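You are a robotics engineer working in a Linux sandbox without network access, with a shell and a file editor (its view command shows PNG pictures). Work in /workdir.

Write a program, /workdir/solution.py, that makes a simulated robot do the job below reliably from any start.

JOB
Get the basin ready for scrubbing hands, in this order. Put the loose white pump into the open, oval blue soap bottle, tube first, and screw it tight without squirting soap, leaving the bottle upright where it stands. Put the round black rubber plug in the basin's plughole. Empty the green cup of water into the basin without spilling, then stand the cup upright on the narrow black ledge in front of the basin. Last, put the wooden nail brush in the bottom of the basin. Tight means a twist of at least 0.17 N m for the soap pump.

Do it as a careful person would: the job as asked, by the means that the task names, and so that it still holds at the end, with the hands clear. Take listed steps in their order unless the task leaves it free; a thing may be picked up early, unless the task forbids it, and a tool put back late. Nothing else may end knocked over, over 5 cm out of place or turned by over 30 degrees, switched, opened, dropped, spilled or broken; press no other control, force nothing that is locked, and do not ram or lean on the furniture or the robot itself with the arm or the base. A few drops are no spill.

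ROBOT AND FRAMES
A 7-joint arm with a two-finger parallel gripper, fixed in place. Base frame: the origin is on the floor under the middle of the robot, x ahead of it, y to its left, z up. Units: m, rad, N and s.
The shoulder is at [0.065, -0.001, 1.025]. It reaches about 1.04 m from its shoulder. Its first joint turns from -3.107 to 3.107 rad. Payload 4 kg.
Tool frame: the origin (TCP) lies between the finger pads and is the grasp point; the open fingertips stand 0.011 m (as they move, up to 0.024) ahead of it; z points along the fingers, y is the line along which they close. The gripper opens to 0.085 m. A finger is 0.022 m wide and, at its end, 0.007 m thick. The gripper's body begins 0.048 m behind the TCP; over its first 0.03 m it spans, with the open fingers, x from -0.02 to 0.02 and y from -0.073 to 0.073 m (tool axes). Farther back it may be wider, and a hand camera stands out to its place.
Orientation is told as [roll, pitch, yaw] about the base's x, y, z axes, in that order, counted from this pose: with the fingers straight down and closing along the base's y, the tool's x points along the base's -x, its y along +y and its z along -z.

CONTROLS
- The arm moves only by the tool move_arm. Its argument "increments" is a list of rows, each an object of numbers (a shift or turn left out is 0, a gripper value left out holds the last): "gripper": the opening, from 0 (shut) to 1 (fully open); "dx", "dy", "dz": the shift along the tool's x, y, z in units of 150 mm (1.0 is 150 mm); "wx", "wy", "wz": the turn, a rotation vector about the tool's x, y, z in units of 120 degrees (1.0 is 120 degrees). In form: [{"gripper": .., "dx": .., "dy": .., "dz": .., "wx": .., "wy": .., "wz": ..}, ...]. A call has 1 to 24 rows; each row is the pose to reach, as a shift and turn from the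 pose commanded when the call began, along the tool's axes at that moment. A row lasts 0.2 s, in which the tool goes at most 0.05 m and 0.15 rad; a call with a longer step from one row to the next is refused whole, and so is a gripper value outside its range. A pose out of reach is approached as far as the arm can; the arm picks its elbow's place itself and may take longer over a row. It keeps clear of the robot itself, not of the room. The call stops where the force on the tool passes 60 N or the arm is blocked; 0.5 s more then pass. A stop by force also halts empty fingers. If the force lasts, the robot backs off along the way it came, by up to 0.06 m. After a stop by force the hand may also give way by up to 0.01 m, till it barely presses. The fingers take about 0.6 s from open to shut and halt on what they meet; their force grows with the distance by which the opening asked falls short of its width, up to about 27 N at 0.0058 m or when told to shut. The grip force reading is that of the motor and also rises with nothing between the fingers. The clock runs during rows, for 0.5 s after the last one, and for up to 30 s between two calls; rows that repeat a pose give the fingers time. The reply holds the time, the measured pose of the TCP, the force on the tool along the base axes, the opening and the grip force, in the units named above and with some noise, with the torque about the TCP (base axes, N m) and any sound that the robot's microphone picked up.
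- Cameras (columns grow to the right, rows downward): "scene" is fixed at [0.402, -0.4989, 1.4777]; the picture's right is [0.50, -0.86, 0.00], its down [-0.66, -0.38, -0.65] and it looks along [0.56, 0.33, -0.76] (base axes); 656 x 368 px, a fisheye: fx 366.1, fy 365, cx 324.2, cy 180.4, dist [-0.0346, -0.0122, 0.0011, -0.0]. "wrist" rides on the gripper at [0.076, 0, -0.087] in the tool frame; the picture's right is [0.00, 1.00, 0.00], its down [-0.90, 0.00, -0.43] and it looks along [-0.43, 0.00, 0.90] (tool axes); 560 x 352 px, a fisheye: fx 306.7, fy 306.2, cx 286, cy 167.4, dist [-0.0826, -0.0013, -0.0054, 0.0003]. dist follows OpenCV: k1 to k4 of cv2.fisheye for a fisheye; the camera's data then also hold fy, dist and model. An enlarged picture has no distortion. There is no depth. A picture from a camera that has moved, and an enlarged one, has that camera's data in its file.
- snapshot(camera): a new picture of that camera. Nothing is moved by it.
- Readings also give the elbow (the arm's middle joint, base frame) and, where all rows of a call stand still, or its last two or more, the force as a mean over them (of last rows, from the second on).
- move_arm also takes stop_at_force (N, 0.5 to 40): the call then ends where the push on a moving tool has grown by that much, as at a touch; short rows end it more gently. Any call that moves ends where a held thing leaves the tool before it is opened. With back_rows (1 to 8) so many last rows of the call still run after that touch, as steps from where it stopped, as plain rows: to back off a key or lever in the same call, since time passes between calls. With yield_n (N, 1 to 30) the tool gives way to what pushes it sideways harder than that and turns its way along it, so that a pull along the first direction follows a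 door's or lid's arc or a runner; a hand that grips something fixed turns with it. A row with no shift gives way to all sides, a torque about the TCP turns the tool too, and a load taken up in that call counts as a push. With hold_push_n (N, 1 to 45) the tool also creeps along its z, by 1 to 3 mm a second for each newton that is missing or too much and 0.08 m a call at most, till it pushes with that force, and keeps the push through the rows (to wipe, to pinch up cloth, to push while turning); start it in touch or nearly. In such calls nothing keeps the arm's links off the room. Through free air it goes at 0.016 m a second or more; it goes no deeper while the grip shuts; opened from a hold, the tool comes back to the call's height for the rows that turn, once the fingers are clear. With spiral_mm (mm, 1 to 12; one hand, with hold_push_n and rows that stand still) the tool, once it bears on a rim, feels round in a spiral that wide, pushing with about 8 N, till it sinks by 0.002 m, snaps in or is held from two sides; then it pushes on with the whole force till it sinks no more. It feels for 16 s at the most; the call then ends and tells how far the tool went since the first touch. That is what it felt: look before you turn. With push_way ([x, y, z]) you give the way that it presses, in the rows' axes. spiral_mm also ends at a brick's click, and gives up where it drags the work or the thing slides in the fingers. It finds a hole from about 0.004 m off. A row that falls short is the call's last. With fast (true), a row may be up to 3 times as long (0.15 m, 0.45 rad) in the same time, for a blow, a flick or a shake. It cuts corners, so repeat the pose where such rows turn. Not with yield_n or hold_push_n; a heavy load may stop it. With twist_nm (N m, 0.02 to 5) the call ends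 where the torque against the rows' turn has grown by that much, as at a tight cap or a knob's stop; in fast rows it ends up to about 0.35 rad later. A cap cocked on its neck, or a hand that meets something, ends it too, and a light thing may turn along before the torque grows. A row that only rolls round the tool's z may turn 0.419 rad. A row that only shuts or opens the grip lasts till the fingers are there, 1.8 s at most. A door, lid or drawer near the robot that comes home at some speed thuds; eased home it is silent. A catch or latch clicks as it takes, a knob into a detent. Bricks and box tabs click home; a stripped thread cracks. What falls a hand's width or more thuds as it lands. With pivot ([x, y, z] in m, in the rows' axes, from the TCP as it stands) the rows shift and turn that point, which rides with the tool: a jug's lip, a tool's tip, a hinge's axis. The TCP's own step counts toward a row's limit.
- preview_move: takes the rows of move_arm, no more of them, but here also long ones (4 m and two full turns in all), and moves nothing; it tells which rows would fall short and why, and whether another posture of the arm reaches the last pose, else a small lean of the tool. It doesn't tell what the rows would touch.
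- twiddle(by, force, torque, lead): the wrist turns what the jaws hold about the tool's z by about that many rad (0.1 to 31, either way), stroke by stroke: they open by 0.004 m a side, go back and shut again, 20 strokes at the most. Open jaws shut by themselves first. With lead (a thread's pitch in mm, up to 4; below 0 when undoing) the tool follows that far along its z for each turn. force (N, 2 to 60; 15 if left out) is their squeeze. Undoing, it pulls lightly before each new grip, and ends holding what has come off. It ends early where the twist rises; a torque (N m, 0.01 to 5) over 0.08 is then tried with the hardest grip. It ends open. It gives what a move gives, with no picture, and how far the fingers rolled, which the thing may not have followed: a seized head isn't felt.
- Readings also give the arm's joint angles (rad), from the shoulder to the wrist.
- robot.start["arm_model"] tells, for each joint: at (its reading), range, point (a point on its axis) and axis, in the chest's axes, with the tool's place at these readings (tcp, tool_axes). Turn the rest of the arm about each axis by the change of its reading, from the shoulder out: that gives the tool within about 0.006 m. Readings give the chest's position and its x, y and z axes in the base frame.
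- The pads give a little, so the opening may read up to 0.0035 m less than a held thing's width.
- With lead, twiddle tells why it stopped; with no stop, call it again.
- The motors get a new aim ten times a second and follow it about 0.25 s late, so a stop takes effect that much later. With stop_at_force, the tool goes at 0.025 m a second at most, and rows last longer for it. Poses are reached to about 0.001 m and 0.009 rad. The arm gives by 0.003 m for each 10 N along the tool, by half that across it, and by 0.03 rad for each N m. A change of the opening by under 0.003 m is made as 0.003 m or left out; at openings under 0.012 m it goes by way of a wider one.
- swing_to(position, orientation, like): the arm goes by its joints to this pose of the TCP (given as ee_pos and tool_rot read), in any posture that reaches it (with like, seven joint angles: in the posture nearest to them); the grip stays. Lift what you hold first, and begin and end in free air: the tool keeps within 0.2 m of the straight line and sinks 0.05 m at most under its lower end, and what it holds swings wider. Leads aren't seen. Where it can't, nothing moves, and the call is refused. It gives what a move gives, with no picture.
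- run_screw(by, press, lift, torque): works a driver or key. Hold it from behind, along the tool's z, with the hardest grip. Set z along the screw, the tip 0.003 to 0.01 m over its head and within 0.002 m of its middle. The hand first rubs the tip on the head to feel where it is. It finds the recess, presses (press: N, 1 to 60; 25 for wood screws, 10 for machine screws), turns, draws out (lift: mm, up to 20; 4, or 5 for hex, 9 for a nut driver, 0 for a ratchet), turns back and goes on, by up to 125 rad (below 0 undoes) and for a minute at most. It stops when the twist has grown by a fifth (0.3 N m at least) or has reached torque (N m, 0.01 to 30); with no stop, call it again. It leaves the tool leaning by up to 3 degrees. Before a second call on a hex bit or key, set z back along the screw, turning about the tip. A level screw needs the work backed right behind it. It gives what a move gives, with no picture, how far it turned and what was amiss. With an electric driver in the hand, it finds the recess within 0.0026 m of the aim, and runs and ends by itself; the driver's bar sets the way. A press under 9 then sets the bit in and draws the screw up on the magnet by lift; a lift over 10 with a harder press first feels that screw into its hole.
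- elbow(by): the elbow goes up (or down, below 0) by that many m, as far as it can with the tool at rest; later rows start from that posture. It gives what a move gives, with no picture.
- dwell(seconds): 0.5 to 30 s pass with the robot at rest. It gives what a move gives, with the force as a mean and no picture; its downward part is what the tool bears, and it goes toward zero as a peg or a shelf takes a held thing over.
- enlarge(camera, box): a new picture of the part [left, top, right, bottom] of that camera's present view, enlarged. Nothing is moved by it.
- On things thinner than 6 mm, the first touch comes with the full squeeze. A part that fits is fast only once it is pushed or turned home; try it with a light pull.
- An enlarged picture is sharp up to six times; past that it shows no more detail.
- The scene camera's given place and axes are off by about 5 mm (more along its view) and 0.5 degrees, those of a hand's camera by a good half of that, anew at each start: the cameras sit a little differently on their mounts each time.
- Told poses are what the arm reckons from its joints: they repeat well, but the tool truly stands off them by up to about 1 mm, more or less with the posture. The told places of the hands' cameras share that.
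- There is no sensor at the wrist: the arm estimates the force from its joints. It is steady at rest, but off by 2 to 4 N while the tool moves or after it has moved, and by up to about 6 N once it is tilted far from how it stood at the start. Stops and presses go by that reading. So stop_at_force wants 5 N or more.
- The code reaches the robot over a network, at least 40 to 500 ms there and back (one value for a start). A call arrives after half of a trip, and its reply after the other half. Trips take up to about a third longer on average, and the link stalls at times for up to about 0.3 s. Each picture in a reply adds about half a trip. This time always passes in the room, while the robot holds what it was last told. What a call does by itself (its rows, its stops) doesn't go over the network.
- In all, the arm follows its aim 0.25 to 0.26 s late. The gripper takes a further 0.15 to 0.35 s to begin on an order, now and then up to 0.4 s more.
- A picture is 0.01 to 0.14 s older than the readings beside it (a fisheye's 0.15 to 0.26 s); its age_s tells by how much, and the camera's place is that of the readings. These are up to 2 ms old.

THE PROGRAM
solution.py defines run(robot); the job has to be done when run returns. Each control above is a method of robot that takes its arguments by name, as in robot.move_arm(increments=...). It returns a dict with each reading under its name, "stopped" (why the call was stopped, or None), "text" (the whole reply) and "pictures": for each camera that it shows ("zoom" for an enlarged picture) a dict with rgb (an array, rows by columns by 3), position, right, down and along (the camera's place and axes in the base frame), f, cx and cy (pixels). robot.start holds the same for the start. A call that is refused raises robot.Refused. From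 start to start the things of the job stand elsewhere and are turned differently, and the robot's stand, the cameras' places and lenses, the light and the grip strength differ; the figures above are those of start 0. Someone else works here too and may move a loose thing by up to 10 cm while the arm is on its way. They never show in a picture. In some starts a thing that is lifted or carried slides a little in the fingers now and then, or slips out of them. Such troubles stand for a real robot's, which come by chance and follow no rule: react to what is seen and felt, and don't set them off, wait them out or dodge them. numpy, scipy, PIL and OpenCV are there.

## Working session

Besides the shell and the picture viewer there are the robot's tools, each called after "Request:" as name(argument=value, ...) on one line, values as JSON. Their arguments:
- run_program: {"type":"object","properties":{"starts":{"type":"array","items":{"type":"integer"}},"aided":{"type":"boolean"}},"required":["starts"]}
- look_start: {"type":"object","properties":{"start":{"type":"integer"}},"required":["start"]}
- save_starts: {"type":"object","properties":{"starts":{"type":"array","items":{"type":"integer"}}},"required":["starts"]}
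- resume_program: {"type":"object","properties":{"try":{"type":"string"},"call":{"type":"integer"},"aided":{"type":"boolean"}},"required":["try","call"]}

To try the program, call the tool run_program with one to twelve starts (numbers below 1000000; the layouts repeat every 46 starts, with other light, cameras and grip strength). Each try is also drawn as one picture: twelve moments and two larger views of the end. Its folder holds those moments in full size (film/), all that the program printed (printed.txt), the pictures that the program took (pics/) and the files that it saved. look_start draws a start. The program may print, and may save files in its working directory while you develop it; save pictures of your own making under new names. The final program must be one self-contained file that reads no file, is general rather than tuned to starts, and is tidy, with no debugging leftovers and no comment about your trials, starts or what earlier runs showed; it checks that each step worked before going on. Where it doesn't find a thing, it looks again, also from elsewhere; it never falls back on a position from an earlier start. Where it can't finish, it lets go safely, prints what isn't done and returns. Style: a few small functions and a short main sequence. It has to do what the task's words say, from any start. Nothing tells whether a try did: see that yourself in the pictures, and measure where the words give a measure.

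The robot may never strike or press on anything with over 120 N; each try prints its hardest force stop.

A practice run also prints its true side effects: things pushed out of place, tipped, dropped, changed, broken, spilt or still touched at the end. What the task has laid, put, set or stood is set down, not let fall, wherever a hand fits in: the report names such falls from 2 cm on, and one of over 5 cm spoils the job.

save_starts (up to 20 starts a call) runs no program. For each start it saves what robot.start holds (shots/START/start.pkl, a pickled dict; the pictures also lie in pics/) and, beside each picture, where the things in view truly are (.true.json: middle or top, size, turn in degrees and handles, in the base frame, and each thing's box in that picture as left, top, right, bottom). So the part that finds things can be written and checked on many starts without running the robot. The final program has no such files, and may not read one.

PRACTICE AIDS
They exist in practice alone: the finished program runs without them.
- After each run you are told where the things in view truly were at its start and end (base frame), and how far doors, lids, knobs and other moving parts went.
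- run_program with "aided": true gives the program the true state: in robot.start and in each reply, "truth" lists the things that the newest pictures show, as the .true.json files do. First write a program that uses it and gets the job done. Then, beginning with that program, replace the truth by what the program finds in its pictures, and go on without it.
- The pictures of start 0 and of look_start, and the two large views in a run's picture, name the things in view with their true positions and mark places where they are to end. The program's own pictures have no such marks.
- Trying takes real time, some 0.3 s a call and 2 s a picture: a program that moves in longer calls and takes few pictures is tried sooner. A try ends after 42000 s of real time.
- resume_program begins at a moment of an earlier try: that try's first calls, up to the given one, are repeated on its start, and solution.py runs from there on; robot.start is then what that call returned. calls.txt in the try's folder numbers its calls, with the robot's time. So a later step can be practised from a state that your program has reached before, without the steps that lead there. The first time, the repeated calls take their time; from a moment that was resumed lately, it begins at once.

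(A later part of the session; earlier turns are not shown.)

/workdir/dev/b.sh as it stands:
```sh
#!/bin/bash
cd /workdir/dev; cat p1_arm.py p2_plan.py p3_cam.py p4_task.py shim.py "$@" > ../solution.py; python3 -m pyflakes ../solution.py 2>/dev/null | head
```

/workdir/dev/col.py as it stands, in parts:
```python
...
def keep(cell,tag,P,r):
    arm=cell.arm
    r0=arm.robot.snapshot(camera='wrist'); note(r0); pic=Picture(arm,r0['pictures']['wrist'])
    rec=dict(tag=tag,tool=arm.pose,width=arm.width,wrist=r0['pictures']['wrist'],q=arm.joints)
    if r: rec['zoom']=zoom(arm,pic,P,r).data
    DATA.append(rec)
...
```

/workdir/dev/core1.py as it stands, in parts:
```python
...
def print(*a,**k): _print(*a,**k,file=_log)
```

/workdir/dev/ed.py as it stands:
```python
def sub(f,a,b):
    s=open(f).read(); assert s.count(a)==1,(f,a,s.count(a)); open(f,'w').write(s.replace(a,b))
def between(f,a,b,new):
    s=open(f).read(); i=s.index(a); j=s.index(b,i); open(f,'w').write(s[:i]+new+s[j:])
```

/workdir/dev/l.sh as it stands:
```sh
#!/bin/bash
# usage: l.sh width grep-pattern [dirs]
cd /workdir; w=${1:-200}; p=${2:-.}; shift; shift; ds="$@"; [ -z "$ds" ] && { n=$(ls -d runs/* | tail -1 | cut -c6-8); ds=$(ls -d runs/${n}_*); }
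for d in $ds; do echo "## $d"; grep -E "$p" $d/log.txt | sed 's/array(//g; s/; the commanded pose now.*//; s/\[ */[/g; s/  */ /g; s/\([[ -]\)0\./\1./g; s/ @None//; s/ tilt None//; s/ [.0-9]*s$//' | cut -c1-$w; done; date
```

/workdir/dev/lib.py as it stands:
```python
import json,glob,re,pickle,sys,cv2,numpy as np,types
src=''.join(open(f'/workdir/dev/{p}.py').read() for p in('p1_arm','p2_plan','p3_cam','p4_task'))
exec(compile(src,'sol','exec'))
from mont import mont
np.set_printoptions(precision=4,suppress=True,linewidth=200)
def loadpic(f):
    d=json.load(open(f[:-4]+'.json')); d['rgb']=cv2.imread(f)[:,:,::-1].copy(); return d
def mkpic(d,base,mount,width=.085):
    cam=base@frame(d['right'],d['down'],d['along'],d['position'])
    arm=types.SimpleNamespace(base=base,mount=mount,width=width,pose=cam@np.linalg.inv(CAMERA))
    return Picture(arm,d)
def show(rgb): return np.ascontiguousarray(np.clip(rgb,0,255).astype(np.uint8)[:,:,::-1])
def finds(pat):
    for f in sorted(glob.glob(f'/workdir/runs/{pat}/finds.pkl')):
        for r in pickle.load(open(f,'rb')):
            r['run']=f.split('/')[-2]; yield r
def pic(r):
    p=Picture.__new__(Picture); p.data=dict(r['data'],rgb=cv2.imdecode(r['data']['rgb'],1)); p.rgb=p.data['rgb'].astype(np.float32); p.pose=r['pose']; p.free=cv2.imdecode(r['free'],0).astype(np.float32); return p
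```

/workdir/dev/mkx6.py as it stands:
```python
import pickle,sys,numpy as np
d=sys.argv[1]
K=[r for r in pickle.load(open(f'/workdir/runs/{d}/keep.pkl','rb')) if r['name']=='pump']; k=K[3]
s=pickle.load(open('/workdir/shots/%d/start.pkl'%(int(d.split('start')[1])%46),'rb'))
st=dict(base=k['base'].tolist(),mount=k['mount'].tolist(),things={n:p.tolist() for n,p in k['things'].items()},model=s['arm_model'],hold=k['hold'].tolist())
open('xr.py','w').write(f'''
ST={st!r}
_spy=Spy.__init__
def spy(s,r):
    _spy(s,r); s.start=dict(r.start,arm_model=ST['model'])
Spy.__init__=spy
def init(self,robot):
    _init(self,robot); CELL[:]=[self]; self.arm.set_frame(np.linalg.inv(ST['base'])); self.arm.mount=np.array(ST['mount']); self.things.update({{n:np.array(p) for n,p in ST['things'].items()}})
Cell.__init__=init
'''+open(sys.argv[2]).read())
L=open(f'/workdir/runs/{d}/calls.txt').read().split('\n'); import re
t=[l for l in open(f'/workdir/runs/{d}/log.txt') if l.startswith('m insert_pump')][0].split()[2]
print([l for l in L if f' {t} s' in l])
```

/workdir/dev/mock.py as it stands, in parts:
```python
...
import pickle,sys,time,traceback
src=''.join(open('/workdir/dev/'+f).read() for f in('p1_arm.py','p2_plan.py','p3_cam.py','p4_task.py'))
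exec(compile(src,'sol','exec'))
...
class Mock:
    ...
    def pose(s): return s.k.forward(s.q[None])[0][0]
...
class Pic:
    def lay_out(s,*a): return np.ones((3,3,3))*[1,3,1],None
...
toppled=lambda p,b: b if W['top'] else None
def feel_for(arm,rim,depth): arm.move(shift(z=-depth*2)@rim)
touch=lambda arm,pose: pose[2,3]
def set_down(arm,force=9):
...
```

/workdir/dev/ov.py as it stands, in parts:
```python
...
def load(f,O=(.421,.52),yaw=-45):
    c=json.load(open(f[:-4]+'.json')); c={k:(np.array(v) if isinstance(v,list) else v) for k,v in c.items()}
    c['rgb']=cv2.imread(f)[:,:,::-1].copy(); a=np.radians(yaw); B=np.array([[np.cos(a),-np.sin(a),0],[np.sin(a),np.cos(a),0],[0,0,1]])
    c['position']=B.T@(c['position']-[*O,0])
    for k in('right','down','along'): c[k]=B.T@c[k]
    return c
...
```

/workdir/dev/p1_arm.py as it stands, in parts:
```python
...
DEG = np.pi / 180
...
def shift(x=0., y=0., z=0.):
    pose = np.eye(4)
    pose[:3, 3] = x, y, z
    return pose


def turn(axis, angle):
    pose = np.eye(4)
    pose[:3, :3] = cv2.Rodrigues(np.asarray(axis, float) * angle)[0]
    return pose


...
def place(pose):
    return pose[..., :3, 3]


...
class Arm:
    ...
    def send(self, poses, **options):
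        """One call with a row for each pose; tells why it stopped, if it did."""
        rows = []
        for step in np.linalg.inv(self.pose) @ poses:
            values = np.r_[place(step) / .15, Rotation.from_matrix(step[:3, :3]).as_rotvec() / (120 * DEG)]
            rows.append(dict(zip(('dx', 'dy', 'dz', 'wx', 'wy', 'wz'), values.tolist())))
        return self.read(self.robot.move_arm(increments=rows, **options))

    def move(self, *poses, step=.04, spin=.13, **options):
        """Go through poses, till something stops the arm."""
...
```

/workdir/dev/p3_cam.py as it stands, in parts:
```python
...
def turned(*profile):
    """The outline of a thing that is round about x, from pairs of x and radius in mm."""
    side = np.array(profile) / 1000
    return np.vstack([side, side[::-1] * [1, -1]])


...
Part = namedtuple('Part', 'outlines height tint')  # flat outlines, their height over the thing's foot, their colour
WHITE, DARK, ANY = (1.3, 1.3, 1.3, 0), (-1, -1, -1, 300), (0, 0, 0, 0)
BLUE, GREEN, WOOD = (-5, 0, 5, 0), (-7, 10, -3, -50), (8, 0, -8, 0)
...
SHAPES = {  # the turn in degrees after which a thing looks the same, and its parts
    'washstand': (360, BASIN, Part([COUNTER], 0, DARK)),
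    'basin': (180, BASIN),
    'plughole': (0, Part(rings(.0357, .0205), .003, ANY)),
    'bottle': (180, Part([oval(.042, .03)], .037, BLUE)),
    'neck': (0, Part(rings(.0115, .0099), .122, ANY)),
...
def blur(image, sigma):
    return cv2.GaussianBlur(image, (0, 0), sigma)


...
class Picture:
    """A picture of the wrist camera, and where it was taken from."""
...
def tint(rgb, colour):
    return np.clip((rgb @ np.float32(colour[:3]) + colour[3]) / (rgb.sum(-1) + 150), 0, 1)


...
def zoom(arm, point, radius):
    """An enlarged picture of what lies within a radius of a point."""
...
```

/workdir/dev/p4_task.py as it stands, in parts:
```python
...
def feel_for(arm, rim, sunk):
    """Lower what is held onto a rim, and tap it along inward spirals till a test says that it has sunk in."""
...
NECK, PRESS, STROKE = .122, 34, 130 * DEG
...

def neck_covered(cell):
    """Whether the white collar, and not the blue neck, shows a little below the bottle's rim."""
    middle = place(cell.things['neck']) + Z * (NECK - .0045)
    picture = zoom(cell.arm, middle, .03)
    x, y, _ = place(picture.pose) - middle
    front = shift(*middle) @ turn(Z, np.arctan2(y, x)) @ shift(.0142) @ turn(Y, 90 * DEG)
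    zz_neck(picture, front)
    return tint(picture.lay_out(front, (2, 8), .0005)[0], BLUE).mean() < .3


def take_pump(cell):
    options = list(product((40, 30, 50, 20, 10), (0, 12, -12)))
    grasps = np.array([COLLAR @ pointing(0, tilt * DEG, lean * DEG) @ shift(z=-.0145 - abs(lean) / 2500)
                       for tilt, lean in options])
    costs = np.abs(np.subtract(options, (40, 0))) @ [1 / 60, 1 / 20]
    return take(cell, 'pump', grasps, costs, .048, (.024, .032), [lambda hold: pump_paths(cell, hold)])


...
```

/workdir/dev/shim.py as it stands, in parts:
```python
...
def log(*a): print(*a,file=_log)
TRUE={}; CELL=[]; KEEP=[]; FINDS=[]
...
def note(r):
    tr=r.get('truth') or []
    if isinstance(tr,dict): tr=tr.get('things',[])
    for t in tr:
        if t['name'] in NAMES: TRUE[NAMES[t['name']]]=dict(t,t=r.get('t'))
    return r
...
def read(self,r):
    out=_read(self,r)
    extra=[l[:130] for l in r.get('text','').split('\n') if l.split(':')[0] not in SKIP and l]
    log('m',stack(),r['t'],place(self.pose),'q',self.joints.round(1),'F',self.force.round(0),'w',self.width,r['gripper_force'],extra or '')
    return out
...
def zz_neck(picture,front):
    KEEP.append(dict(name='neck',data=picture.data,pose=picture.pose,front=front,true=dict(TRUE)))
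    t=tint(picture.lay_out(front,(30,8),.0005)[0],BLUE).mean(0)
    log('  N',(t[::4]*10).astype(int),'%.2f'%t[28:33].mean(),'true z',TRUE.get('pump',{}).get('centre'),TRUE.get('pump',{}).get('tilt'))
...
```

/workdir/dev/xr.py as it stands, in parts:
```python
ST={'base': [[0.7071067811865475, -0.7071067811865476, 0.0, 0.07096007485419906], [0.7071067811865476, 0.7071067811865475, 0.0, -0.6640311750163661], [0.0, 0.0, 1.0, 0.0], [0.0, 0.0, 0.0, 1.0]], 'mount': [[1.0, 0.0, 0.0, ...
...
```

```bash
cd /workdir/dev && ./l.sh 170 '  N |  H |!!' | sed 's/true z//' 
```

```text
## runs/056_start205
 H pump in tool [.8 -.3 1.3] world [-1.5 .2 -.5] tilt 90 expected 90 @ None None
 H pump in tool [-1.2 .8 2.1] world [-2.2 -1.2 -.5] tilt 0 expected 0 @ None None
 H pump in tool [-1.5 1.1 1.8] world [-2.2 -1.5 -. ] tilt 0 expected 0 @ None None
 H pump in tool [-1.6 .2 1.7] world [-2.3 -.6 .2] tilt 0 expected 0 @ None None
 N [1 1 1 1 1 1 2 1 1 2 6 6 3 5 5 5] .20  [.288, .37, .817] 0
## runs/056_start216
 H pump in tool [-.3 .8 .4] world [.3 .8 -.5] tilt 90 expected 90 @ None None
 H pump in tool [.6 1.1 .5] world [.2 -1.1 -.7] tilt 0 expected 0 @ None None
 H pump in tool [1. .7 .1] world [.7 -.6 -.8] tilt 0 expected 0 @ None None
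 H pump in tool [.9 1. .5] world [.4 -1. -1. ] tilt 0 expected 0 @ None None
 N [1 1 1 1 1 6 6 6 5 6 6 6 4 4 5 4] .58  [.324, .333, .826] 0
 N [1 0 1 1 1 1 1 1 1 1 6 6 3 5 5 5] .15  [.324, .332, .817] 0
## runs/056_start217
 H pump in tool [.4 .3 .8] world [-.6 .5 -.5] tilt 90 expected 90 @ None None
!! refused swing_to it found no way there; nothing moved {'position': [.225, .358, 1.04 ]), 'orientation': [-. , -1.053, 2.183]), 'like': [.41 , .326, .007, 2.069, -1.069
 H pump in tool [1.1 -.1 -6.5] world [6.1 -1. 2.2] tilt 6 expected 0 @ None None
!! the pump has slid too far in the fingers slide<insert_pump
!! refused swing_to it found no way there; nothing moved {'position': [.3 , .28, 1.04]), 'orientation': [.001, .518, -1.125]), 'like': [.474, .123, .052, 1.887, -.566, 1.
 H pump in tool [1.7 -.3 1.6] world [-2.2 .5 -.5] tilt 90 expected 90 @ None None
 H pump in tool [2.8 -.1 1.1] world [.4 -. -3. ] tilt 0 expected 0 @ None None
 H pump in tool [2.1 -.6 1.6] world [-.3 .6 -2.6] tilt 0 expected 0 @ None None
 H pump in tool [2.6 -.5 1.7] world [-.1 .6 -3.1] tilt 1 expected 0 @ None None
 N [0 0 0 0 0 0 0 0 0 0 4 4 1 2 2 2] .00  [.218, .371, .817] 0
## runs/056_start219
 H pump in tool [-.1 .5 .5] world [.1 .5 -.5] tilt 90 expected 90 @ None None
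!! refused swing_to it found no way there; nothing moved {'position': [.329, .321, 1.04 ]), 'orientation': [.005, -1.224, 1.834]), 'like': [.115, .429, .002, 2.13 , -1.25
 H pump in tool [.9 .6 -.1] world [. -.7 -.8] tilt 0 expected 0 @ None None
 H pump in tool [.7 .7 .1] world [-.2 -.6 -.7] tilt 0 expected 0 @ None None
 H pump in tool [.6 .5 .6] world [-.6 -.3 -.8] tilt 0 expected 0 @ None None
 N [0 0 0 0 0 0 0 0 0 0 3 7 7 3 4 4] .08  [.325, .335, .817] 0
## runs/056_start221
 H pump in tool [-1. -. .] world [.8 -.3 -.5] tilt 90 expected 90 @ None None
 H pump in tool [-.9 -1.8 .1] world [-.1 1.9 .7] tilt 1 expected 0 @ None None
 H pump in tool [-.4 -1. -.1] world [.1 1. .4] tilt 1 expected 0 @ None None
 H pump in tool [-1.1 -1.2 .2] world [-.5 1.3 .9] tilt 0 expected 0 @ None None
 N [1 1 1 1 1 5 7 5 6 7 7 7 3 5 5 5] .66  [.219, .372, .826] 1
 N [1 1 1 1 1 4 7 5 5 7 6 7 3 5 5 5] .64  [.219, .372, .826] 0
 N [1 1 1 1 1 5 7 5 5 7 7 7 4 5 5 5] .66  [.219, .372, .826] 1
 N [1 1 1 1 1 1 1 1 1 1 7 7 4 5 5 5] .18  [.22, .372, .817] 0
## runs/056_start223
 H pump in tool [-2. 1.2 -1. ] world [2.4 .4 -.5] tilt 90 expected 90 @ None None
 H pump in tool [-3.2 -.2 .1] world [1.7 1.1 2.4] tilt 0 expected 0 @ None None
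 H pump in tool [-2.6 .3 -.1] world [1. 1.3 2.1] tilt 0 expected 0 @ None None
 H pump in tool [-2.7 -.1 -.4] world [1.1 .9 2.4] tilt 0 expected 0 @ None None
 N [0 0 0 0 0 1 7 6 7 5 7 7 3 5 5 5] .63  [.357, .372, .826] 1
 N [0 0 0 0 0 1 7 6 7 5 7 7 4 5 5 5] .64  [.356, .373, .826] 1
 N [0 0 0 0 0 1 7 6 7 5 7 7 4 5 5 5] .65  [.357, .373, .826] 0
 N [0 0 0 0 0 1 7 6 7 5 7 7 4 4 5 5] .65  [.356, .372, .826] 1
 N [0 0 0 0 0 0 1 1 1 0 6 6 5 4 5 5] .10  [.356, .372, .817] 0
## runs/056_start224
 H pump in tool [-.1 .7 .6] world [-. .8 -.5] tilt 90 expected 90 @ None None
 H pump in tool [.4 .2 .7] world [-.3 -.3 -.7] tilt 0 expected 0 @ None None
 H pump in tool [.5 -.6 1.1] world [-.6 .5 -1.1] tilt 0 expected 0 @ None None
 H pump in tool [.4 -.4 1. ] world [-.5 .3 -.9] tilt 1 expected 0 @ None None
 N [1 1 1 1 1 1 1 1 1 1 6 6 3 4 5 5] .17  [.288, .37, .817] 0
## runs/056_start225
 H pump in tool [1.4 .1 1.8] world [-2.1 .8 -.5] tilt 90 expected 90 @ None None
 H pump in tool [1.7 -.2 1.5] world [-.1 .2 -2.3] tilt 0 expected 0 @ None None
 H pump in tool [1.3 -.2 2.1] world [-.8 . -2.4] tilt 0 expected 0 @ None None
 H pump in tool [1.4 -.1 1.6] world [-.3 .1 -2.1] tilt 0 expected 0 @ None None
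 N [1 1 1 1 1 3 6 6 4 5 5 5 3 4 4 5] .59  [.255, .405, .826] 1
 N [1 1 1 1 1 2 6 6 4 5 5 5 3 4 4 5] .58  [.255, .406, .826] 0
 N [1 1 1 1 1 2 6 6 4 5 5 5 3 4 4 5] .58  [.255, .406, .826] 0
 N [1 1 0 1 1 2 6 6 4 5 5 5 3 4 4 5] .58  [.255, .406, .826] 0
 N [0 0 0 1 1 1 1 1 1 1 6 6 3 4 4 4] .12  [.257, .407, .817] 1
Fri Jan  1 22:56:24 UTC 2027
```

```bash
cd /workdir/dev && cat mont.py; cat > t49.py <<'EOF'
exec(open('lib.py').read())
ims=[]
for f in sorted(glob.glob('/workdir/runs/'+sys.argv[1]+'/keep.pkl')):
    K=[r for r in pickle.load(open(f,'rb')) if r['name']=='neck']
    for r in [K[0],K[-1]]:
        p=Picture.__new__(Picture); p.data=r['data']; p.rgb=p.data['rgb'].astype(np.float32); p.pose=r['pose']; p.free=np.ones(p.rgb.shape[:2],np.float32)
        im=show(p.lay_out(r['front'],(100,80),.00025)[0].transpose(1,0,2)); cv2.rectangle(im,(64,96),(96,104),(0,0,255),1)
        cv2.putText(im,f.split('start')[1][:3],(2,14),0,.5,(0,255,0),1); ims.append(im)
rows=[np.hstack(ims[i:i+8]) for i in range(0,len(ims)//8*8,8)]
cv2.imwrite('/tmp/a.png',np.vstack(rows))
EOF
python3 t49.py '056*'
```

```text
import sys,cv2,numpy as np,glob
def mont(files,out,cols=3,W=640,H=480,gam=1.0):
    ims=[]
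    for f in files:
        i=cv2.imread(f) if isinstance(f,str) else f
        s=min(W/i.shape[1],H/i.shape[0]); i=cv2.resize(i,None,fx=s,fy=s,interpolation=cv2.INTER_AREA if s<1 else cv2.INTER_CUBIC)
        if gam!=1: i=(255*(i/255.)**gam).astype(np.uint8)
        c=np.zeros((H,W,3),np.uint8); c[:i.shape[0],:i.shape[1]]=i[:H,:W]
        if isinstance(f,str): cv2.putText(c,'/'.join(f.split('/')[-3::2]),(4,14),0,.45,(0,255,255),1)
        ims.append(c)
    while len(ims)%cols: ims.append(np.zeros((H,W,3),np.uint8))
    cv2.imwrite(out,np.vstack([np.hstack(ims[k:k+cols]) for k in range(0,len(ims),cols)]))
if __name__=='__main__':
    import argparse
    p=argparse.ArgumentParser(); p.add_argument('f',nargs='+'); p.add_argument('-o',default='/workdir/dev/m.png'); p.add_argument('-c',type=int,default=3); p.add_argument('-W',type=int,default=560); p.add_argument('-H',type=int,default=400); p.add_argument('-g',type=float,default=1)
    a=p.parse_args(); mont(a.f,a.o,a.c,a.W,a.H,a.g)
```

View /tmp/a.png

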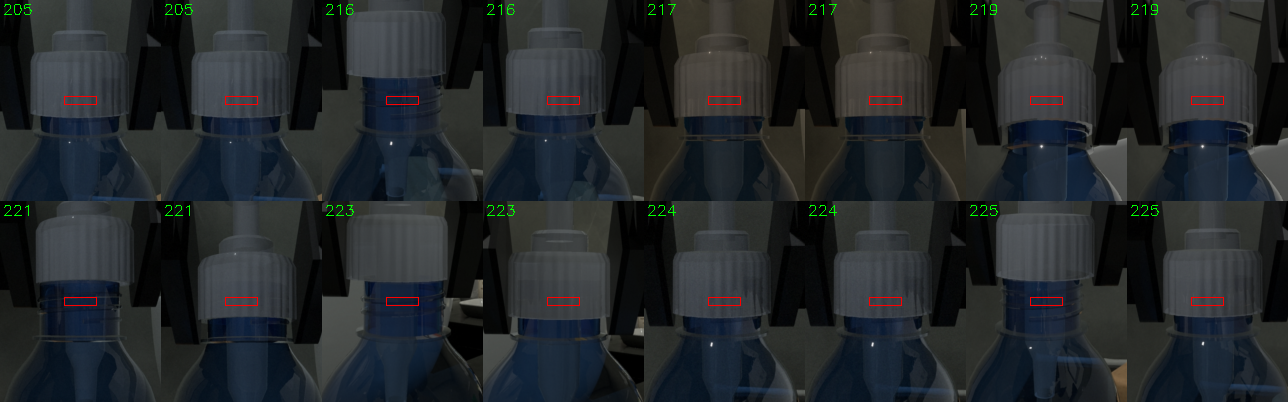

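```bash
cd /workdir/dev && cat > t50.py <<'EOF'
exec(open('lib.py').read())
SHAPES['collar']=(180,Part([turned((-7,14.2),(7,14.2))],0,WHITE))
SHAPES['thread']=(180,Part([turned((-5,11.5),(5,11.5))],0,BLUE))
def sides(p,plane,radius):
    rgb,_=p.lay_out(plane,(12,110),.0002)
    e=np.linalg.norm(np.gradient(blur(rgb,1),axis=0).mean(1),axis=-1)
    k=int(round(radius/.0002)); s=np.sqrt(e[2*k:]*e[:-2*k]); m=len(s)//2; s=s[m-22:m+23]
    return (s.argmax()-22)*.2,s.max()
for f in sorted(glob.glob('/workdir/runs/'+sys.argv[1]+'/keep.pkl')):
    A=pickle.load(open(f,'rb')); K=[r for r in A if r['name']=='neck']; base=A[0]['base']
    for r in K:
        p=Picture.__new__(Picture); p.data=r['data']; p.rgb=p.data['rgb'].astype(np.float32); p.pose=r['pose']; p.free=np.ones(p.rgb.shape[:2],np.float32)
        mid=r['front']@shift(z=-.0142)
        t=r['true']; d=(base[:3,:3]@(np.array(t['pump']['centre'])-t['bottle']['centre']))@mid[:3,:3]*1000
        a=sides(p,mid@shift(-.0135 if d[0]<-16 else -.0045),.0142); b=sides(p,mid@shift(.002 if d[0]<-16 else .0085),.0115)
        print(f[18:26],'true',d.round(0),'collar %.1f (%.1f) neck %.1f (%.1f)  diff %.1f'%(*a,*b,a[0]-b[0]))
EOF
python3 t50.py '056*'; ./l.sh 150 'f .*neck' | tail -24
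```

```text
start205 true [-12.   0.   0.] collar -1.8 (5.4) neck 2.6 (6.1)  diff -4.4
start216 true [-21.  -2.   1.] collar -1.8 (9.2) neck 0.0 (1.9)  diff -1.8
start216 true [-12.   0.   0.] collar -2.2 (9.9) neck -4.4 (7.0)  diff 2.2
start217 true [-12.   0.   0.] collar 0.2 (8.7) neck 0.2 (2.9)  diff 0.0
start219 true [-12.   0.   0.] collar -1.4 (7.2) neck 0.4 (11.8)  diff -1.8
start221 true [-21.   2.  -1.] collar -0.2 (9.1) neck -0.8 (7.3)  diff 0.6
start221 true [-21.   1.  -2.] collar -0.4 (8.2) neck -1.0 (5.4)  diff 0.6
start221 true [-21.   1.  -2.] collar -0.4 (8.2) neck 2.6 (4.4)  diff -3.0
start221 true [-12.   0.   0.] collar 0.2 (9.7) neck 3.0 (6.0)  diff -2.8
start223 true [-21.  -2.   3.] collar -1.6 (13.8) neck 0.4 (10.5)  diff -2.0
start223 true [-21.  -3.   3.] collar -2.4 (12.0) neck 0.2 (11.7)  diff -2.6
start223 true [-21.  -2.   2.] collar -1.8 (14.2) neck 0.2 (14.3)  diff -2.0
start223 true [-21.  -1.   3.] collar -0.6 (12.3) neck 0.0 (16.1)  diff -0.6
start223 true [-12.   0.   0.] collar -1.2 (11.0) neck -1.2 (22.6)  diff 0.0
start224 true [-12.   0.   0.] collar 1.4 (4.9) neck -3.0 (6.1)  diff 4.4
start225 true [-21.   1.   1.] collar 1.6 (6.8) neck -0.8 (2.2)  diff 2.4
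start225 true [-21.   1.   0.] collar 0.2 (6.9) neck -2.6 (2.0)  diff 2.8
start225 true [-21.   1.   0.] collar 0.2 (6.7) neck -1.4 (1.7)  diff 1.6
start225 true [-21.   1.   0.] collar -0.4 (9.7) neck -0.8 (1.8)  diff 0.4
start225 true [-12.   0.   0.] collar 1.4 (8.8) neck -0.6 (3.5)  diff 2.0
## runs/056_start205
 f look_at<locate<locate_bott neck 1.18 [.0128 -.2508] 0 off 11.6 err [1.7 .3] 0 z .805 tilt 0
## runs/056_start216
 f look_at<locate<locate_bott neck 1.12 [.0134 -.2501] 0 off 14.1 err [1.1 -.1] 0 z .805 tilt 0
 f look_at<locate<locate_bott neck 1.02 [.0134 -.2503] 0 off .2 err [1.1 -.4] 0 z .805 tilt 0
## runs/056_start217
 f look_at<locate<locate_bott neck 1.21 [.0135 -.2499] 0 off 12.5 err [.7 -.7] 0 z .805 tilt 0
 f look_at<locate<locate_bott neck 1.05 [.0137 -.2499] 0 off .2 err [.9 -.7] 0 z .805 tilt 0
 f look_at<locate<locate_bott neck 1.22 [.0135 -.2499] 0 off 12.5 err [.7 -.7] 0 z .805 tilt 0
 f look_at<locate<locate_bott neck 1.07 [.0137 -.2499] 0 off .2 err [.9 -.7] 0 z .805 tilt 0
## runs/056_start219
 f look_at<locate<locate_bott neck 1.15 [.0142 -.2487] 0 off 13.4 err [1.3 .7] 0 z .805 tilt 0
 f look_at<locate<locate_bott neck 1.03 [.0142 -.2487] 0 off .0 err [1.3 .7] 0 z .805 tilt 0
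## runs/056_start221
 f look_at<locate<locate_bott neck 1.14 [.0139 -.2511] 0 off 14.4 err [.3 1.2] 0 z .805 tilt 0
 f look_at<locate<locate_bott neck 1.01 [.0139 -.2511] 0 off .0 err [.3 1.2] 0 z .805 tilt 0
## runs/056_start223
 f look_at<locate<locate_bott neck 1.10 [.0135 -.2506] 0 off 12.3 err [-2.1 -1. ] 0 z .805 tilt 0
 f look_at<locate<locate_bott neck 1.04 [.0132 -.2506] 0 off .2 err [-2.4 -1. ] 0 z .805 tilt 0
## runs/056_start224
 f look_at<locate<locate_bott neck 1.18 [.014 -.2499] 0 off 11.3 err [.2 -.6] 0 z .805 tilt 0
## runs/056_start225
 f look_at<locate<locate_bott neck 1.18 [.0103 -.2506] 0 off 11.3 err [.9 1.3] 0 z .805 tilt 0
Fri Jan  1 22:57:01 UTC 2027
```

```bash
cd /workdir/dev && ./l.sh 170 '=====|f .*(plughole|pump|neck|bottle)' runs/056_start223 runs/056_start225 runs/056_start205; grep -n "calibrate" /workdir/runs/056_start223/log.txt | cut -c1-200 | head
```

```text
## runs/056_start223
===== get_bearings [. . .]
 f look_at<find_washstand<get plughole 1.12 [.0073 -.0052] 0 off 8.9 err [-1.7 -.9] 0 z .772
 f look_at<calibrate<get_bear plughole 1.24 [.0076 -.0056] 0 off .5 err [-1.3 -1.2] 0 z .772
 f look_at<calibrate<get_bear plughole 1.26 [.0074 -.0054] 0 off .3 err [-1.5 -1. ] 0 z .772
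 f look_at<calibrate<get_bear plughole 1.00 [.0074 -.0048] 0 off .4 err [-1.5 -.5] 0 z .772
===== insert_pump [-.2848 -.0033 .3332]
 f survey bottle .56 [.0013 -.2522] 0 off 159.6 err [-14.4 -2.6] 6 z .805 tilt 0
 f survey pump .72 [.0659 -.2291] 159 off 116.7 err [-3.3 2.6] -2 z .758 tilt 90
 f look_at<locate<locate_bott neck 1.10 [.0135 -.2506] 0 off 12.3 err [-2.1 -1. ] 0 z .805 tilt 0
 f look_at<locate<locate_bott neck 1.04 [.0132 -.2506] 0 off .2 err [-2.4 -1. ] 0 z .805 tilt 0
 f locate_bottle<insert_pump bottle .66 [.0132 -.2506] -7 off .0 err [-2.4 -1. ] -2 z .805 tilt 0
 f look_at<locate<take<take_p pump .75 [.0667 -.2322] 160 off 3.2 err [-2.4 -.5] -0 z .758 tilt 90
 f still_there<take<take_pump pump .77 [.066 -.232] 160 off .8 err [-3.2 -.2] -0 z .758 tilt 90
 f still_there<take<take_pump pump .76 [.0662 -.2312] 160 off 1.1 err [-2.9 .6] -0 z .758 tilt 90
 f still_there<take<take_pump pump .80 [.067 -.2315] 160 off .8 err [-2.2 .3] -0 z .758 tilt 90
 f insert_pump tube .57 [.0065 -.2082] 155 off 2.9
## runs/056_start225
===== get_bearings [. . .]
 f look_at<find_washstand<get plughole 1.10 [.0048 -.0054] 0 off 7.2 err [.8 . ] 0 z .772
 f look_at<calibrate<get_bear plughole 1.08 [.0052 -.0033] 0 off 2.1 err [1.2 2.1] 0 z .772
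 f look_at<calibrate<get_bear plughole .95 [.0045 -.0037] 0 off 1.7 err [.4 1.7] 0 z .772
 f look_at<calibrate<get_bear plughole 1.12 [.0046 -.0052] 0 off .3 err [.6 .2] 0 z .772
===== insert_pump [.7921 .5276 .9994]
 f survey bottle .53 [-.0005 -.254 ] 0 off 160.6 err [-9.9 -2. ] 6 z .805 tilt 0
 f survey pump .73 [.0643 -.2319] 162 off 115.9 err [1.4 2.3] 1 z .758 tilt 90
 f look_at<locate<locate_bott neck 1.18 [.0103 -.2506] 0 off 11.3 err [.9 1.3] 0 z .805 tilt 0
 f locate_bottle<insert_pump bottle .67 [.0103 -.2506] -8 off .0 err [.9 1.3] -2 z .805 tilt 0
 f look_at<locate<take<take_p pump .71 [.0657 -.2328] 161 off 1.7 err [2.8 1.4] 0 z .758 tilt 90
 f still_there<take<take_pump pump .78 [.0624 -.2325] 161 off 3.3 err [-.5 1.7] 0 z .758 tilt 90
 f still_there<take<take_pump pump .74 [.0632 -.2327] 161 off 2.6 err [.3 1.4] 0 z .758 tilt 90
 f still_there<take<take_pump pump .77 [.0632 -.2327] 161 off 2.6 err [.3 1.4] 0 z .758 tilt 90
 f insert_pump tube .63 [.006 -.2084] 155 off 3.9
## runs/056_start205
===== get_bearings [. . .]
 f look_at<find_washstand<get plughole 1.20 [.008 -.0037] 0 off 8.8 err [3.6 .8] 0 z .772
 f look_at<calibrate<get_bear plughole 1.07 [.0065 -.0063] 0 off 3.0 err [2.1 -1.8] 0 z .772
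 f look_at<calibrate<get_bear plughole 1.16 [.0071 -.006 ] 0 off 2.4 err [2.7 -1.4] 0 z .772
 f look_at<calibrate<get_bear plughole 1.03 [.0071 -.0033] 0 off 1.0 err [2.7 1.2] 0 z .772
===== insert_pump [-1.4224 -.9714 -1.0008]
 f survey bottle .62 [.0013 -.2522] 0 off 159.6 err [-9.8 -1.1] 6 z .805 tilt 0
 f survey pump .74 [.0664 -.2308] 162 off 115.2 err [1.1 1.7] 1 z .758 tilt 90
 f look_at<locate<locate_bott neck 1.18 [.0128 -.2508] 0 off 11.6 err [1.7 .3] 0 z .805 tilt 0
 f locate_bottle<insert_pump bottle .74 [.0128 -.2508] -8 off .0 err [1.7 .3] -1 z .805 tilt 0
 f look_at<locate<take<take_p pump .77 [.0667 -.2329] 160 off 2.1 err [1.4 -.3] -0 z .758 tilt 90
 f still_there<take<take_pump pump .78 [.066 -.2326] 160 off .8 err [.7 -.1] -0 z .758 tilt 90
 f still_there<take<take_pump pump .77 [.066 -.2326] 160 off .8 err [.7 -.1] -0 z .758 tilt 90
 f still_there<take<take_pump pump .78 [.0667 -.2329] 160 off .0 err [1.4 -.3] -0 z .758 tilt 90
 f insert_pump tube .64 [.0065 -.2089] 155 off 2.9
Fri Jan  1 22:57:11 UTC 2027
13:  f look_at<calibrate<get_bear plughole 1.24 [ 0.0076 -0.0056] 0 off 0.5 err [-1.3 -1.2] 0  z 0.772 tilt None @None 0.3s
18:  f look_at<calibrate<get_bear plughole 1.26 [ 0.0074 -0.0054] 0 off 0.3 err [-1.5 -1. ] 0  z 0.772 tilt None @None 0.5s
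22:  f look_at<calibrate<get_bear plughole 1.00 [ 0.0074 -0.0048] 0 off 0.4 err [-1.5 -0.5] 0  z 0.772 tilt None @None 0.5s
```

```bash
cd /workdir/dev && cat > x6.py <<'EOF'
def exp(cell):
    arm=cell.arm; hold=np.array(ST['hold']); rim=shift(0,0,-.008)@arm.pose; rng=np.random.default_rng(1)
    def probe(c,z):
        return arm.move(shift(*c,z)@rim,step=.002,stop_at_force=8)
    def true_off():
        note(arm.robot.snapshot(camera='wrist'))
        return (arm.base[:3,:3]@(np.array(TRUE['pump']['centre'])-TRUE['bottle']['centre']))[:2]
    c=np.array([.0015,0]); arm.send([shift(*c,.004)@rim]*2); probe(c,-.012); L0=arm.pose[2,3]-rim[2,3]; log('T L0',L0,arm.force)
    sets=[(.0002,-.0012),(.0008,-.0012),(.0008,-.002),(.0015,-.002)]
    shares=np.sqrt(np.linspace(1,0,48)); k=0
    for trial in range(16):
        up,down=sets[trial%4]; res=''
        for count in range(3):
            k+=1
            level=arm.pose[2,3]-rim[2,3]
            taps=[shift(*c+turn(Z,k+23*s)[:2,0]*.003*s,level+d)@rim for s,d in zip(shares,[down,up]*24)]
            arm.send(taps[:24]); f=arm.force[2]; arm.send(taps[24:])
            st=probe(c,level-.0052); res+=' %.1f(%.0f)%s'%((arm.pose[2,3]-rim[2,3]-L0)*1000,f,'s' if st else '#')
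            if not st: break
        log('T',(up,down),res,true_off()*1000)
        if not st:
            arm.send([shift(*c,level+.004)@rim]*2)
            if TRUE['bottle']['centre'][2]>.806: log('T lifted'); break
            a=rng.uniform(0,6.3); c=c+turn(Z,a)[:2,0]*rng.uniform(1.3,2.6)/1000
            arm.send([shift(*c,level+.004)@rim]*2); probe(c,level-.0052)
STEPS=[(exp,[],'exp')]
def attempt(cell,step,loose): step(cell); return False
EOF
python3 mkx6.py 056_start225 x6.py && ./b.sh xr.py
```

```text
['55 110.3 s move_arm']
```

Request:
resume_program(try="056_start225", call=55, aided=true)

```text
start 225: the program ran to its end; ended at 613 s after 150 calls; force stops 0; side effects: soap bottle/cap is still touched; picture: runs/057_start225/film.png
truly, at the start (base frame, m): blue soap bottle middle [0.254, 0.405, 0.805], turned -51.0 degrees; rubber basin plug middle [0.431, 0.29, 0.763], turned -73.0 degrees; plughole top [0.419, 0.585, 0.772], turned -45.0 degrees; plastic cup middle [0.534, -0.057, 0.794], turned -149.0 degrees; white basin middle [0.421, 0.591, 0.808], turned -45.0 degrees; basin ledge top [0.249, 0.419, 0.744], turned -45.0 degrees; nail brush middle [0.144, 0.58, 0.761], turned -70.0 degrees; basin top [0.421, 0.591, 0.78], turned -45.0 degrees; soap pump head middle [0.328, 0.314, 0.755], slid to -0.0 (shut 0.0, open 0.011); soap pump middle [0.299, 0.391, 0.758], turned 26.0 degrees; tap knob middle [0.497, 0.661, 1.034], turned to 0.0 degrees (shut 0.0, open 90.0)
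truly, at the end (base frame, m): blue soap bottle middle [0.254, 0.405, 0.805], turned -50.0 degrees; rubber basin plug middle [0.431, 0.29, 0.763], turned -73.0 degrees; plastic cup middle [0.534, -0.057, 0.794], turned -149.0 degrees; white basin middle [0.421, 0.591, 0.808], turned -45.0 degrees; basin ledge top [0.249, 0.419, 0.744], turned -45.0 degrees; nail brush middle [0.144, 0.58, 0.761], turned -70.0 degrees; soap pump middle [0.254, 0.405, 0.817], turned 159.0 degrees; soap pump head middle [0.257, 0.413, 0.899], slid to -0.0 (shut 0.0, open 0.011); tap knob middle [0.497, 0.661, 1.034], turned to 0.0 degrees (shut 0.0, open 90.0)
truly, parts that move: soap pump head slides from 0 (shut) to 11 (open) mm: -0 at the start, -0 to -0 on the way, -0 at the end; tap knob turns from 0 (shut) to 90 (open) degrees: 0 at the start, 0 to 0 on the way, 0 at the end
Not done: exp
```

```bash
cd /workdir/dev && ./l.sh 170 '^T|FAIL|Error'
```

```text
## runs/057_start225
T L0 .0004999999999999449 [1.0607 .7778 3. ]
T (0.0002, -.0012) -5.4(1)# [1.4142 . ]
T (0.0008, -.0012) -5.8(1)# [-1.4142 -. ]
T (0.0008, -.002) -.1(2)s .0(1)s -5.4(-1)# [-.7071 .7071]
T (0.0015, -.002) -.2(-1)s -.2(1)s .0(-0)s [-. 1.4142]
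T (0.0002, -.0012) -4.9(2)# [-.7071 .7071]
T (0.0008, -.0012) -5.5(1)# [.7071 -.7071]
T (0.0008, -.002) -9.7(-2)# [. .]
T (0.0015, -.002) -9.6(-1)s -9.7(-0)s -9.8(-2)s [. .]
T (0.0002, -.0012) -9.7(0)s -9.8(0)s -10.0(1)s [. .]
T (0.0008, -.0012) -9.7(-3)s -9.7(-1)s -9.7(-1)s [. .]
T (0.0008, -.002) -9.5(-0)s -9.5(-1)s -9.9(-0)s [. .]
T (0.0015, -.002) -9.8(-4)s -9.8(-1)s -9.9(-3)s [. .]
T (0.0002, -.0012) -9.8(-2)s -9.9(-2)s -9.7(-1)s [. .]
T (0.0008, -.0012) -9.8(-1)s -9.8(-2)s -9.8(-0)s [. .]
T (0.0008, -.002) -9.6(-2)s -9.8(-1)s -9.9(-1)s [. .]
T (0.0015, -.002) -9.7(-3)s -9.8(-1)s -9.8(-1)s [. .]
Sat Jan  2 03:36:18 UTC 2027
```

```bash
cd /workdir/dev && cat > x6.py <<'EOF'
def exp(cell):
    arm=cell.arm; hold=np.array(ST['hold']); rim=shift(0,0,-.008)@arm.pose; rng=np.random.default_rng(2)
    def probe(c,z):
        return arm.move(shift(*c,z)@rim,step=.002,stop_at_force=8)
    def true_off():
        note(arm.robot.snapshot(camera='wrist'))
        return (arm.base[:3,:3]@(np.array(TRUE['pump']['centre'])-TRUE['bottle']['centre']))[:2]
    c=np.array([.0015,0]); arm.send([shift(*c,.004)@rim]*2); probe(c,-.012); L0=level=arm.pose[2,3]-rim[2,3]; log('T L0',L0,arm.force)
    sets=[(.0002,-.0012),(.0008,-.0012),(.0003,-.0006),(.001,-.0006)]
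    shares=np.sqrt(np.linspace(1,0,48)); k=0
    for trial in range(24):
        up,down=sets[trial%4]; res=''
        for count in range(2):
            k+=1
            level=arm.pose[2,3]-rim[2,3]
            taps=[shift(*c+turn(Z,k+23*s)[:2,0]*.003*s,level+d)@rim for s,d in zip(shares,[down,up]*24)]
            arm.send(taps[:24]); f=arm.force[2]; arm.send(taps[24:])
            st=probe(c,level-.0052); res+=' %.1f(%.0f)%s'%((arm.pose[2,3]-rim[2,3]-L0)*1000,f,'s' if st else '#')
            if not st: break
        log('T',(up,down),res,true_off()*1000)
        while not st:
            arm.send([shift(*c,level+.004)@rim]*2)
            a=rng.uniform(0,6.3) if np.linalg.norm(c)<.003 else np.arctan2(-c[1],-c[0]); c=c+turn(Z,a)[:2,0]*rng.uniform(1.5,2.6)/1000
            arm.send([shift(*c,level+.004)@rim]*2); st=probe(c,level-.0052)
        if arm.pose[2,3]-rim[2,3]-L0<-.007: break
STEPS=[(exp,[],'exp')]
def attempt(cell,step,loose): step(cell); return False
EOF
python3 mkx6.py 056_start225 x6.py && ./b.sh xr.py
```

```text
['55 110.3 s move_arm']
```

Request:
resume_program(try="056_start225", call=55, aided=true)

```text
start 225: the program ran to its end; ended at 692 s after 185 calls; force stops 0; side effects: soap bottle/cap is still touched; picture: runs/058_start225/film.png
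truly, at the start (base frame, m): blue soap bottle middle [0.254, 0.405, 0.805], turned -51.0 degrees; rubber basin plug middle [0.431, 0.29, 0.763], turned -73.0 degrees; plughole top [0.419, 0.585, 0.772], turned -45.0 degrees; plastic cup middle [0.534, -0.057, 0.794], turned -149.0 degrees; white basin middle [0.421, 0.591, 0.808], turned -45.0 degrees; basin ledge top [0.249, 0.419, 0.744], turned -45.0 degrees; nail brush middle [0.144, 0.58, 0.761], turned -70.0 degrees; basin top [0.421, 0.591, 0.78], turned -45.0 degrees; soap pump head middle [0.328, 0.314, 0.755], slid to -0.0 (shut 0.0, open 0.011); soap pump middle [0.299, 0.391, 0.758], turned 26.0 degrees; tap knob middle [0.497, 0.661, 1.034], turned to 0.0 degrees (shut 0.0, open 90.0)
truly, at the end (base frame, m): blue soap bottle middle [0.252, 0.409, 0.805], turned -37.0 degrees; rubber basin plug middle [0.431, 0.29, 0.763], turned -73.0 degrees; plughole top [0.419, 0.585, 0.772], turned -45.0 degrees; plastic cup middle [0.534, -0.057, 0.794], turned -149.0 degrees; white basin middle [0.421, 0.591, 0.808], turned -45.0 degrees; basin ledge top [0.249, 0.419, 0.744], turned -45.0 degrees; nail brush middle [0.144, 0.58, 0.761], turned -70.0 degrees; soap pump middle [0.253, 0.408, 0.826], turned 159.0 degrees; soap pump head middle [0.259, 0.413, 0.908], slid to -0.0 (shut 0.0, open 0.011); tap knob middle [0.497, 0.661, 1.034], turned to 0.0 degrees (shut 0.0, open 90.0)
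truly, parts that move: soap pump head slides from 0 (shut) to 11 (open) mm: -0 at the start, -0 to -0 on the way, -0 at the end; tap knob turns from 0 (shut) to 90 (open) degrees: 0 at the start, 0 to 0 on the way, 0 at the end
Not done: exp
```

```bash
cd /workdir/dev && ./l.sh 170 '^T|FAIL|Error' | sort
```

```text
## runs/058_start225
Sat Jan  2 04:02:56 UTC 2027
T (0.0002, -.0012) -1.4(0)s -1.2(2)s [-.7071 .7071]
T (0.0002, -.0012) -1.6(1)s -2.0(2)s [-.7071 -.7071]
T (0.0002, -.0012) -1.7(0)s -6.8(-0)# [-.7071 .7071]
T (0.0002, -.0012) -5.0(1)# [. .]
T (0.0002, -.0012) -5.2(-0)# [2.1213 .7071]
T (0.0002, -.0012) -6.7(0)# [-1.4142 -1.4142]
T (0.0003, -.0006) -.2(1)s -.2(2)s [. -1.4142]
T (0.0003, -.0006) -.2(2)s -.6(1)s [1.4142 . ]
T (0.0003, -.0006) -.6(2)s -5.4(2)# [-.7071 .7071]
T (0.0003, -.0006) -1.3(1)s -6.5(2)# [-. 1.4142]
T (0.0003, -.0006) -1.4(-0)s -1.0(2)s [-.7071 -2.1213]
T (0.0003, -.0006) -1.4(-0)s -1.4(0)s [-.7071 .7071]
T (0.0008, -.0012) -.1(2)s -.2(2)s [.7071 -.7071]
T (0.0008, -.0012) -.6(2)s -.4(0)s [-.7071 2.1213]
T (0.0008, -.0012) -1.3(2)s -1.1(-0)s [-1.4142 -. ]
T (0.0008, -.0012) -1.4(2)s -1.4(0)s [-2.1213 .7071]
T (0.0008, -.0012) -5.5(1)# [1.4142 1.4142]
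T (0.0008, -.0012) -6.9(1)# [. -1.4142]
T (0.001, -.0006) -.2(0)s -.2(1)s [-.7071 -.7071]
T (0.001, -.0006) -.4(1)s -.7(1)s [1.4142 . ]
T (0.001, -.0006) -1.2(0)s -1.2(-0)s [-.7071 .7071]
T (0.001, -.0006) -1.2(0)s -1.2(1)s [-.7071 .7071]
T (0.001, -.0006) -1.3(0)s -1.3(0)s [-.7071 -2.1213]
T (0.001, -.0006) -1.4(-0)s -1.4(-0)s [-.7071 -.7071]
T L0 .0004999999999999449 [1.0607 .7778 3.1 ]
```

```bash
cd /workdir/dev && cat > e1.py <<'EOF'
from ed import *
f='p4_task.py'
between(f,'def neck_covered(cell):','def take_pump','''def neck_covered(cell):
    """Whether the collar has come down over the neck: a little below the rim it is then no bluer than above it."""
    rim = place(cell.things['neck']) + Z * NECK
    picture = zoom(cell.arm, rim, .03)
    x, y, _ = place(picture.pose) - rim
    front = shift(*rim) @ turn(Z, np.arctan2(y, x)) @ shift(.0142) @ turn(Y, 90 * DEG)
    zz_neck(picture, front @ shift(.0045))
    blue = tint(picture.lay_out(front, (11, 8), .0005)[0], BLUE)
    return blue[:, -5:].mean() - blue[:, :5].mean() < .2


''')
sub('mock.py','''def feel_for(arm,rim,depth): arm.move(shift(z=-depth*2)@rim)
touch=lambda arm,pose: pose[2,3]''','''def feel_for(arm,rim,sunk): arm.move(shift(z=-.006)@rim)''')
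EOF
python3 e1.py; grep -n "neck_covered" p4_task.py; cat > t49.py <<'EOF'
exec(open('lib.py').read())
for f in sorted(glob.glob('/workdir/runs/'+sys.argv[1]+'/keep.pkl')):
    out=''
    for r in pickle.load(open(f,'rb')):
        if r['name']!='neck': continue
        p=Picture.__new__(Picture); p.data=r['data']; p.rgb=p.data['rgb'].astype(np.float32); p.pose=r['pose']; p.free=np.ones(p.rgb.shape[:2],np.float32)
        blue=tint(p.lay_out(r['front']@shift(-.0045),(11,8),.0005)[0],BLUE)
        out+=' %.2f@%s'%(blue[:,-5:].mean()-blue[:,:5].mean(),r['true'].get('pump',{}).get('centre',[0]*3)[2])
    print(f[14:26],out)
EOF
python3 t49.py '056*'; ./b.sh
```

```text
178:def neck_covered(cell):
222:    feel_for(arm, seat, lambda: neck_covered(cell))
056_start205  0.03@0.817
056_start216  0.45@0.826 0.02@0.817
056_start217  0.00@0.817
056_start219  0.05@0.817
056_start221  0.50@0.826 0.49@0.826 0.50@0.826 0.03@0.817
056_start223  0.55@0.826 0.55@0.826 0.56@0.826 0.56@0.826 0.03@0.817
056_start224  0.03@0.817
056_start225  0.48@0.826 0.48@0.826 0.48@0.826 0.48@0.826 0.02@0.817
```

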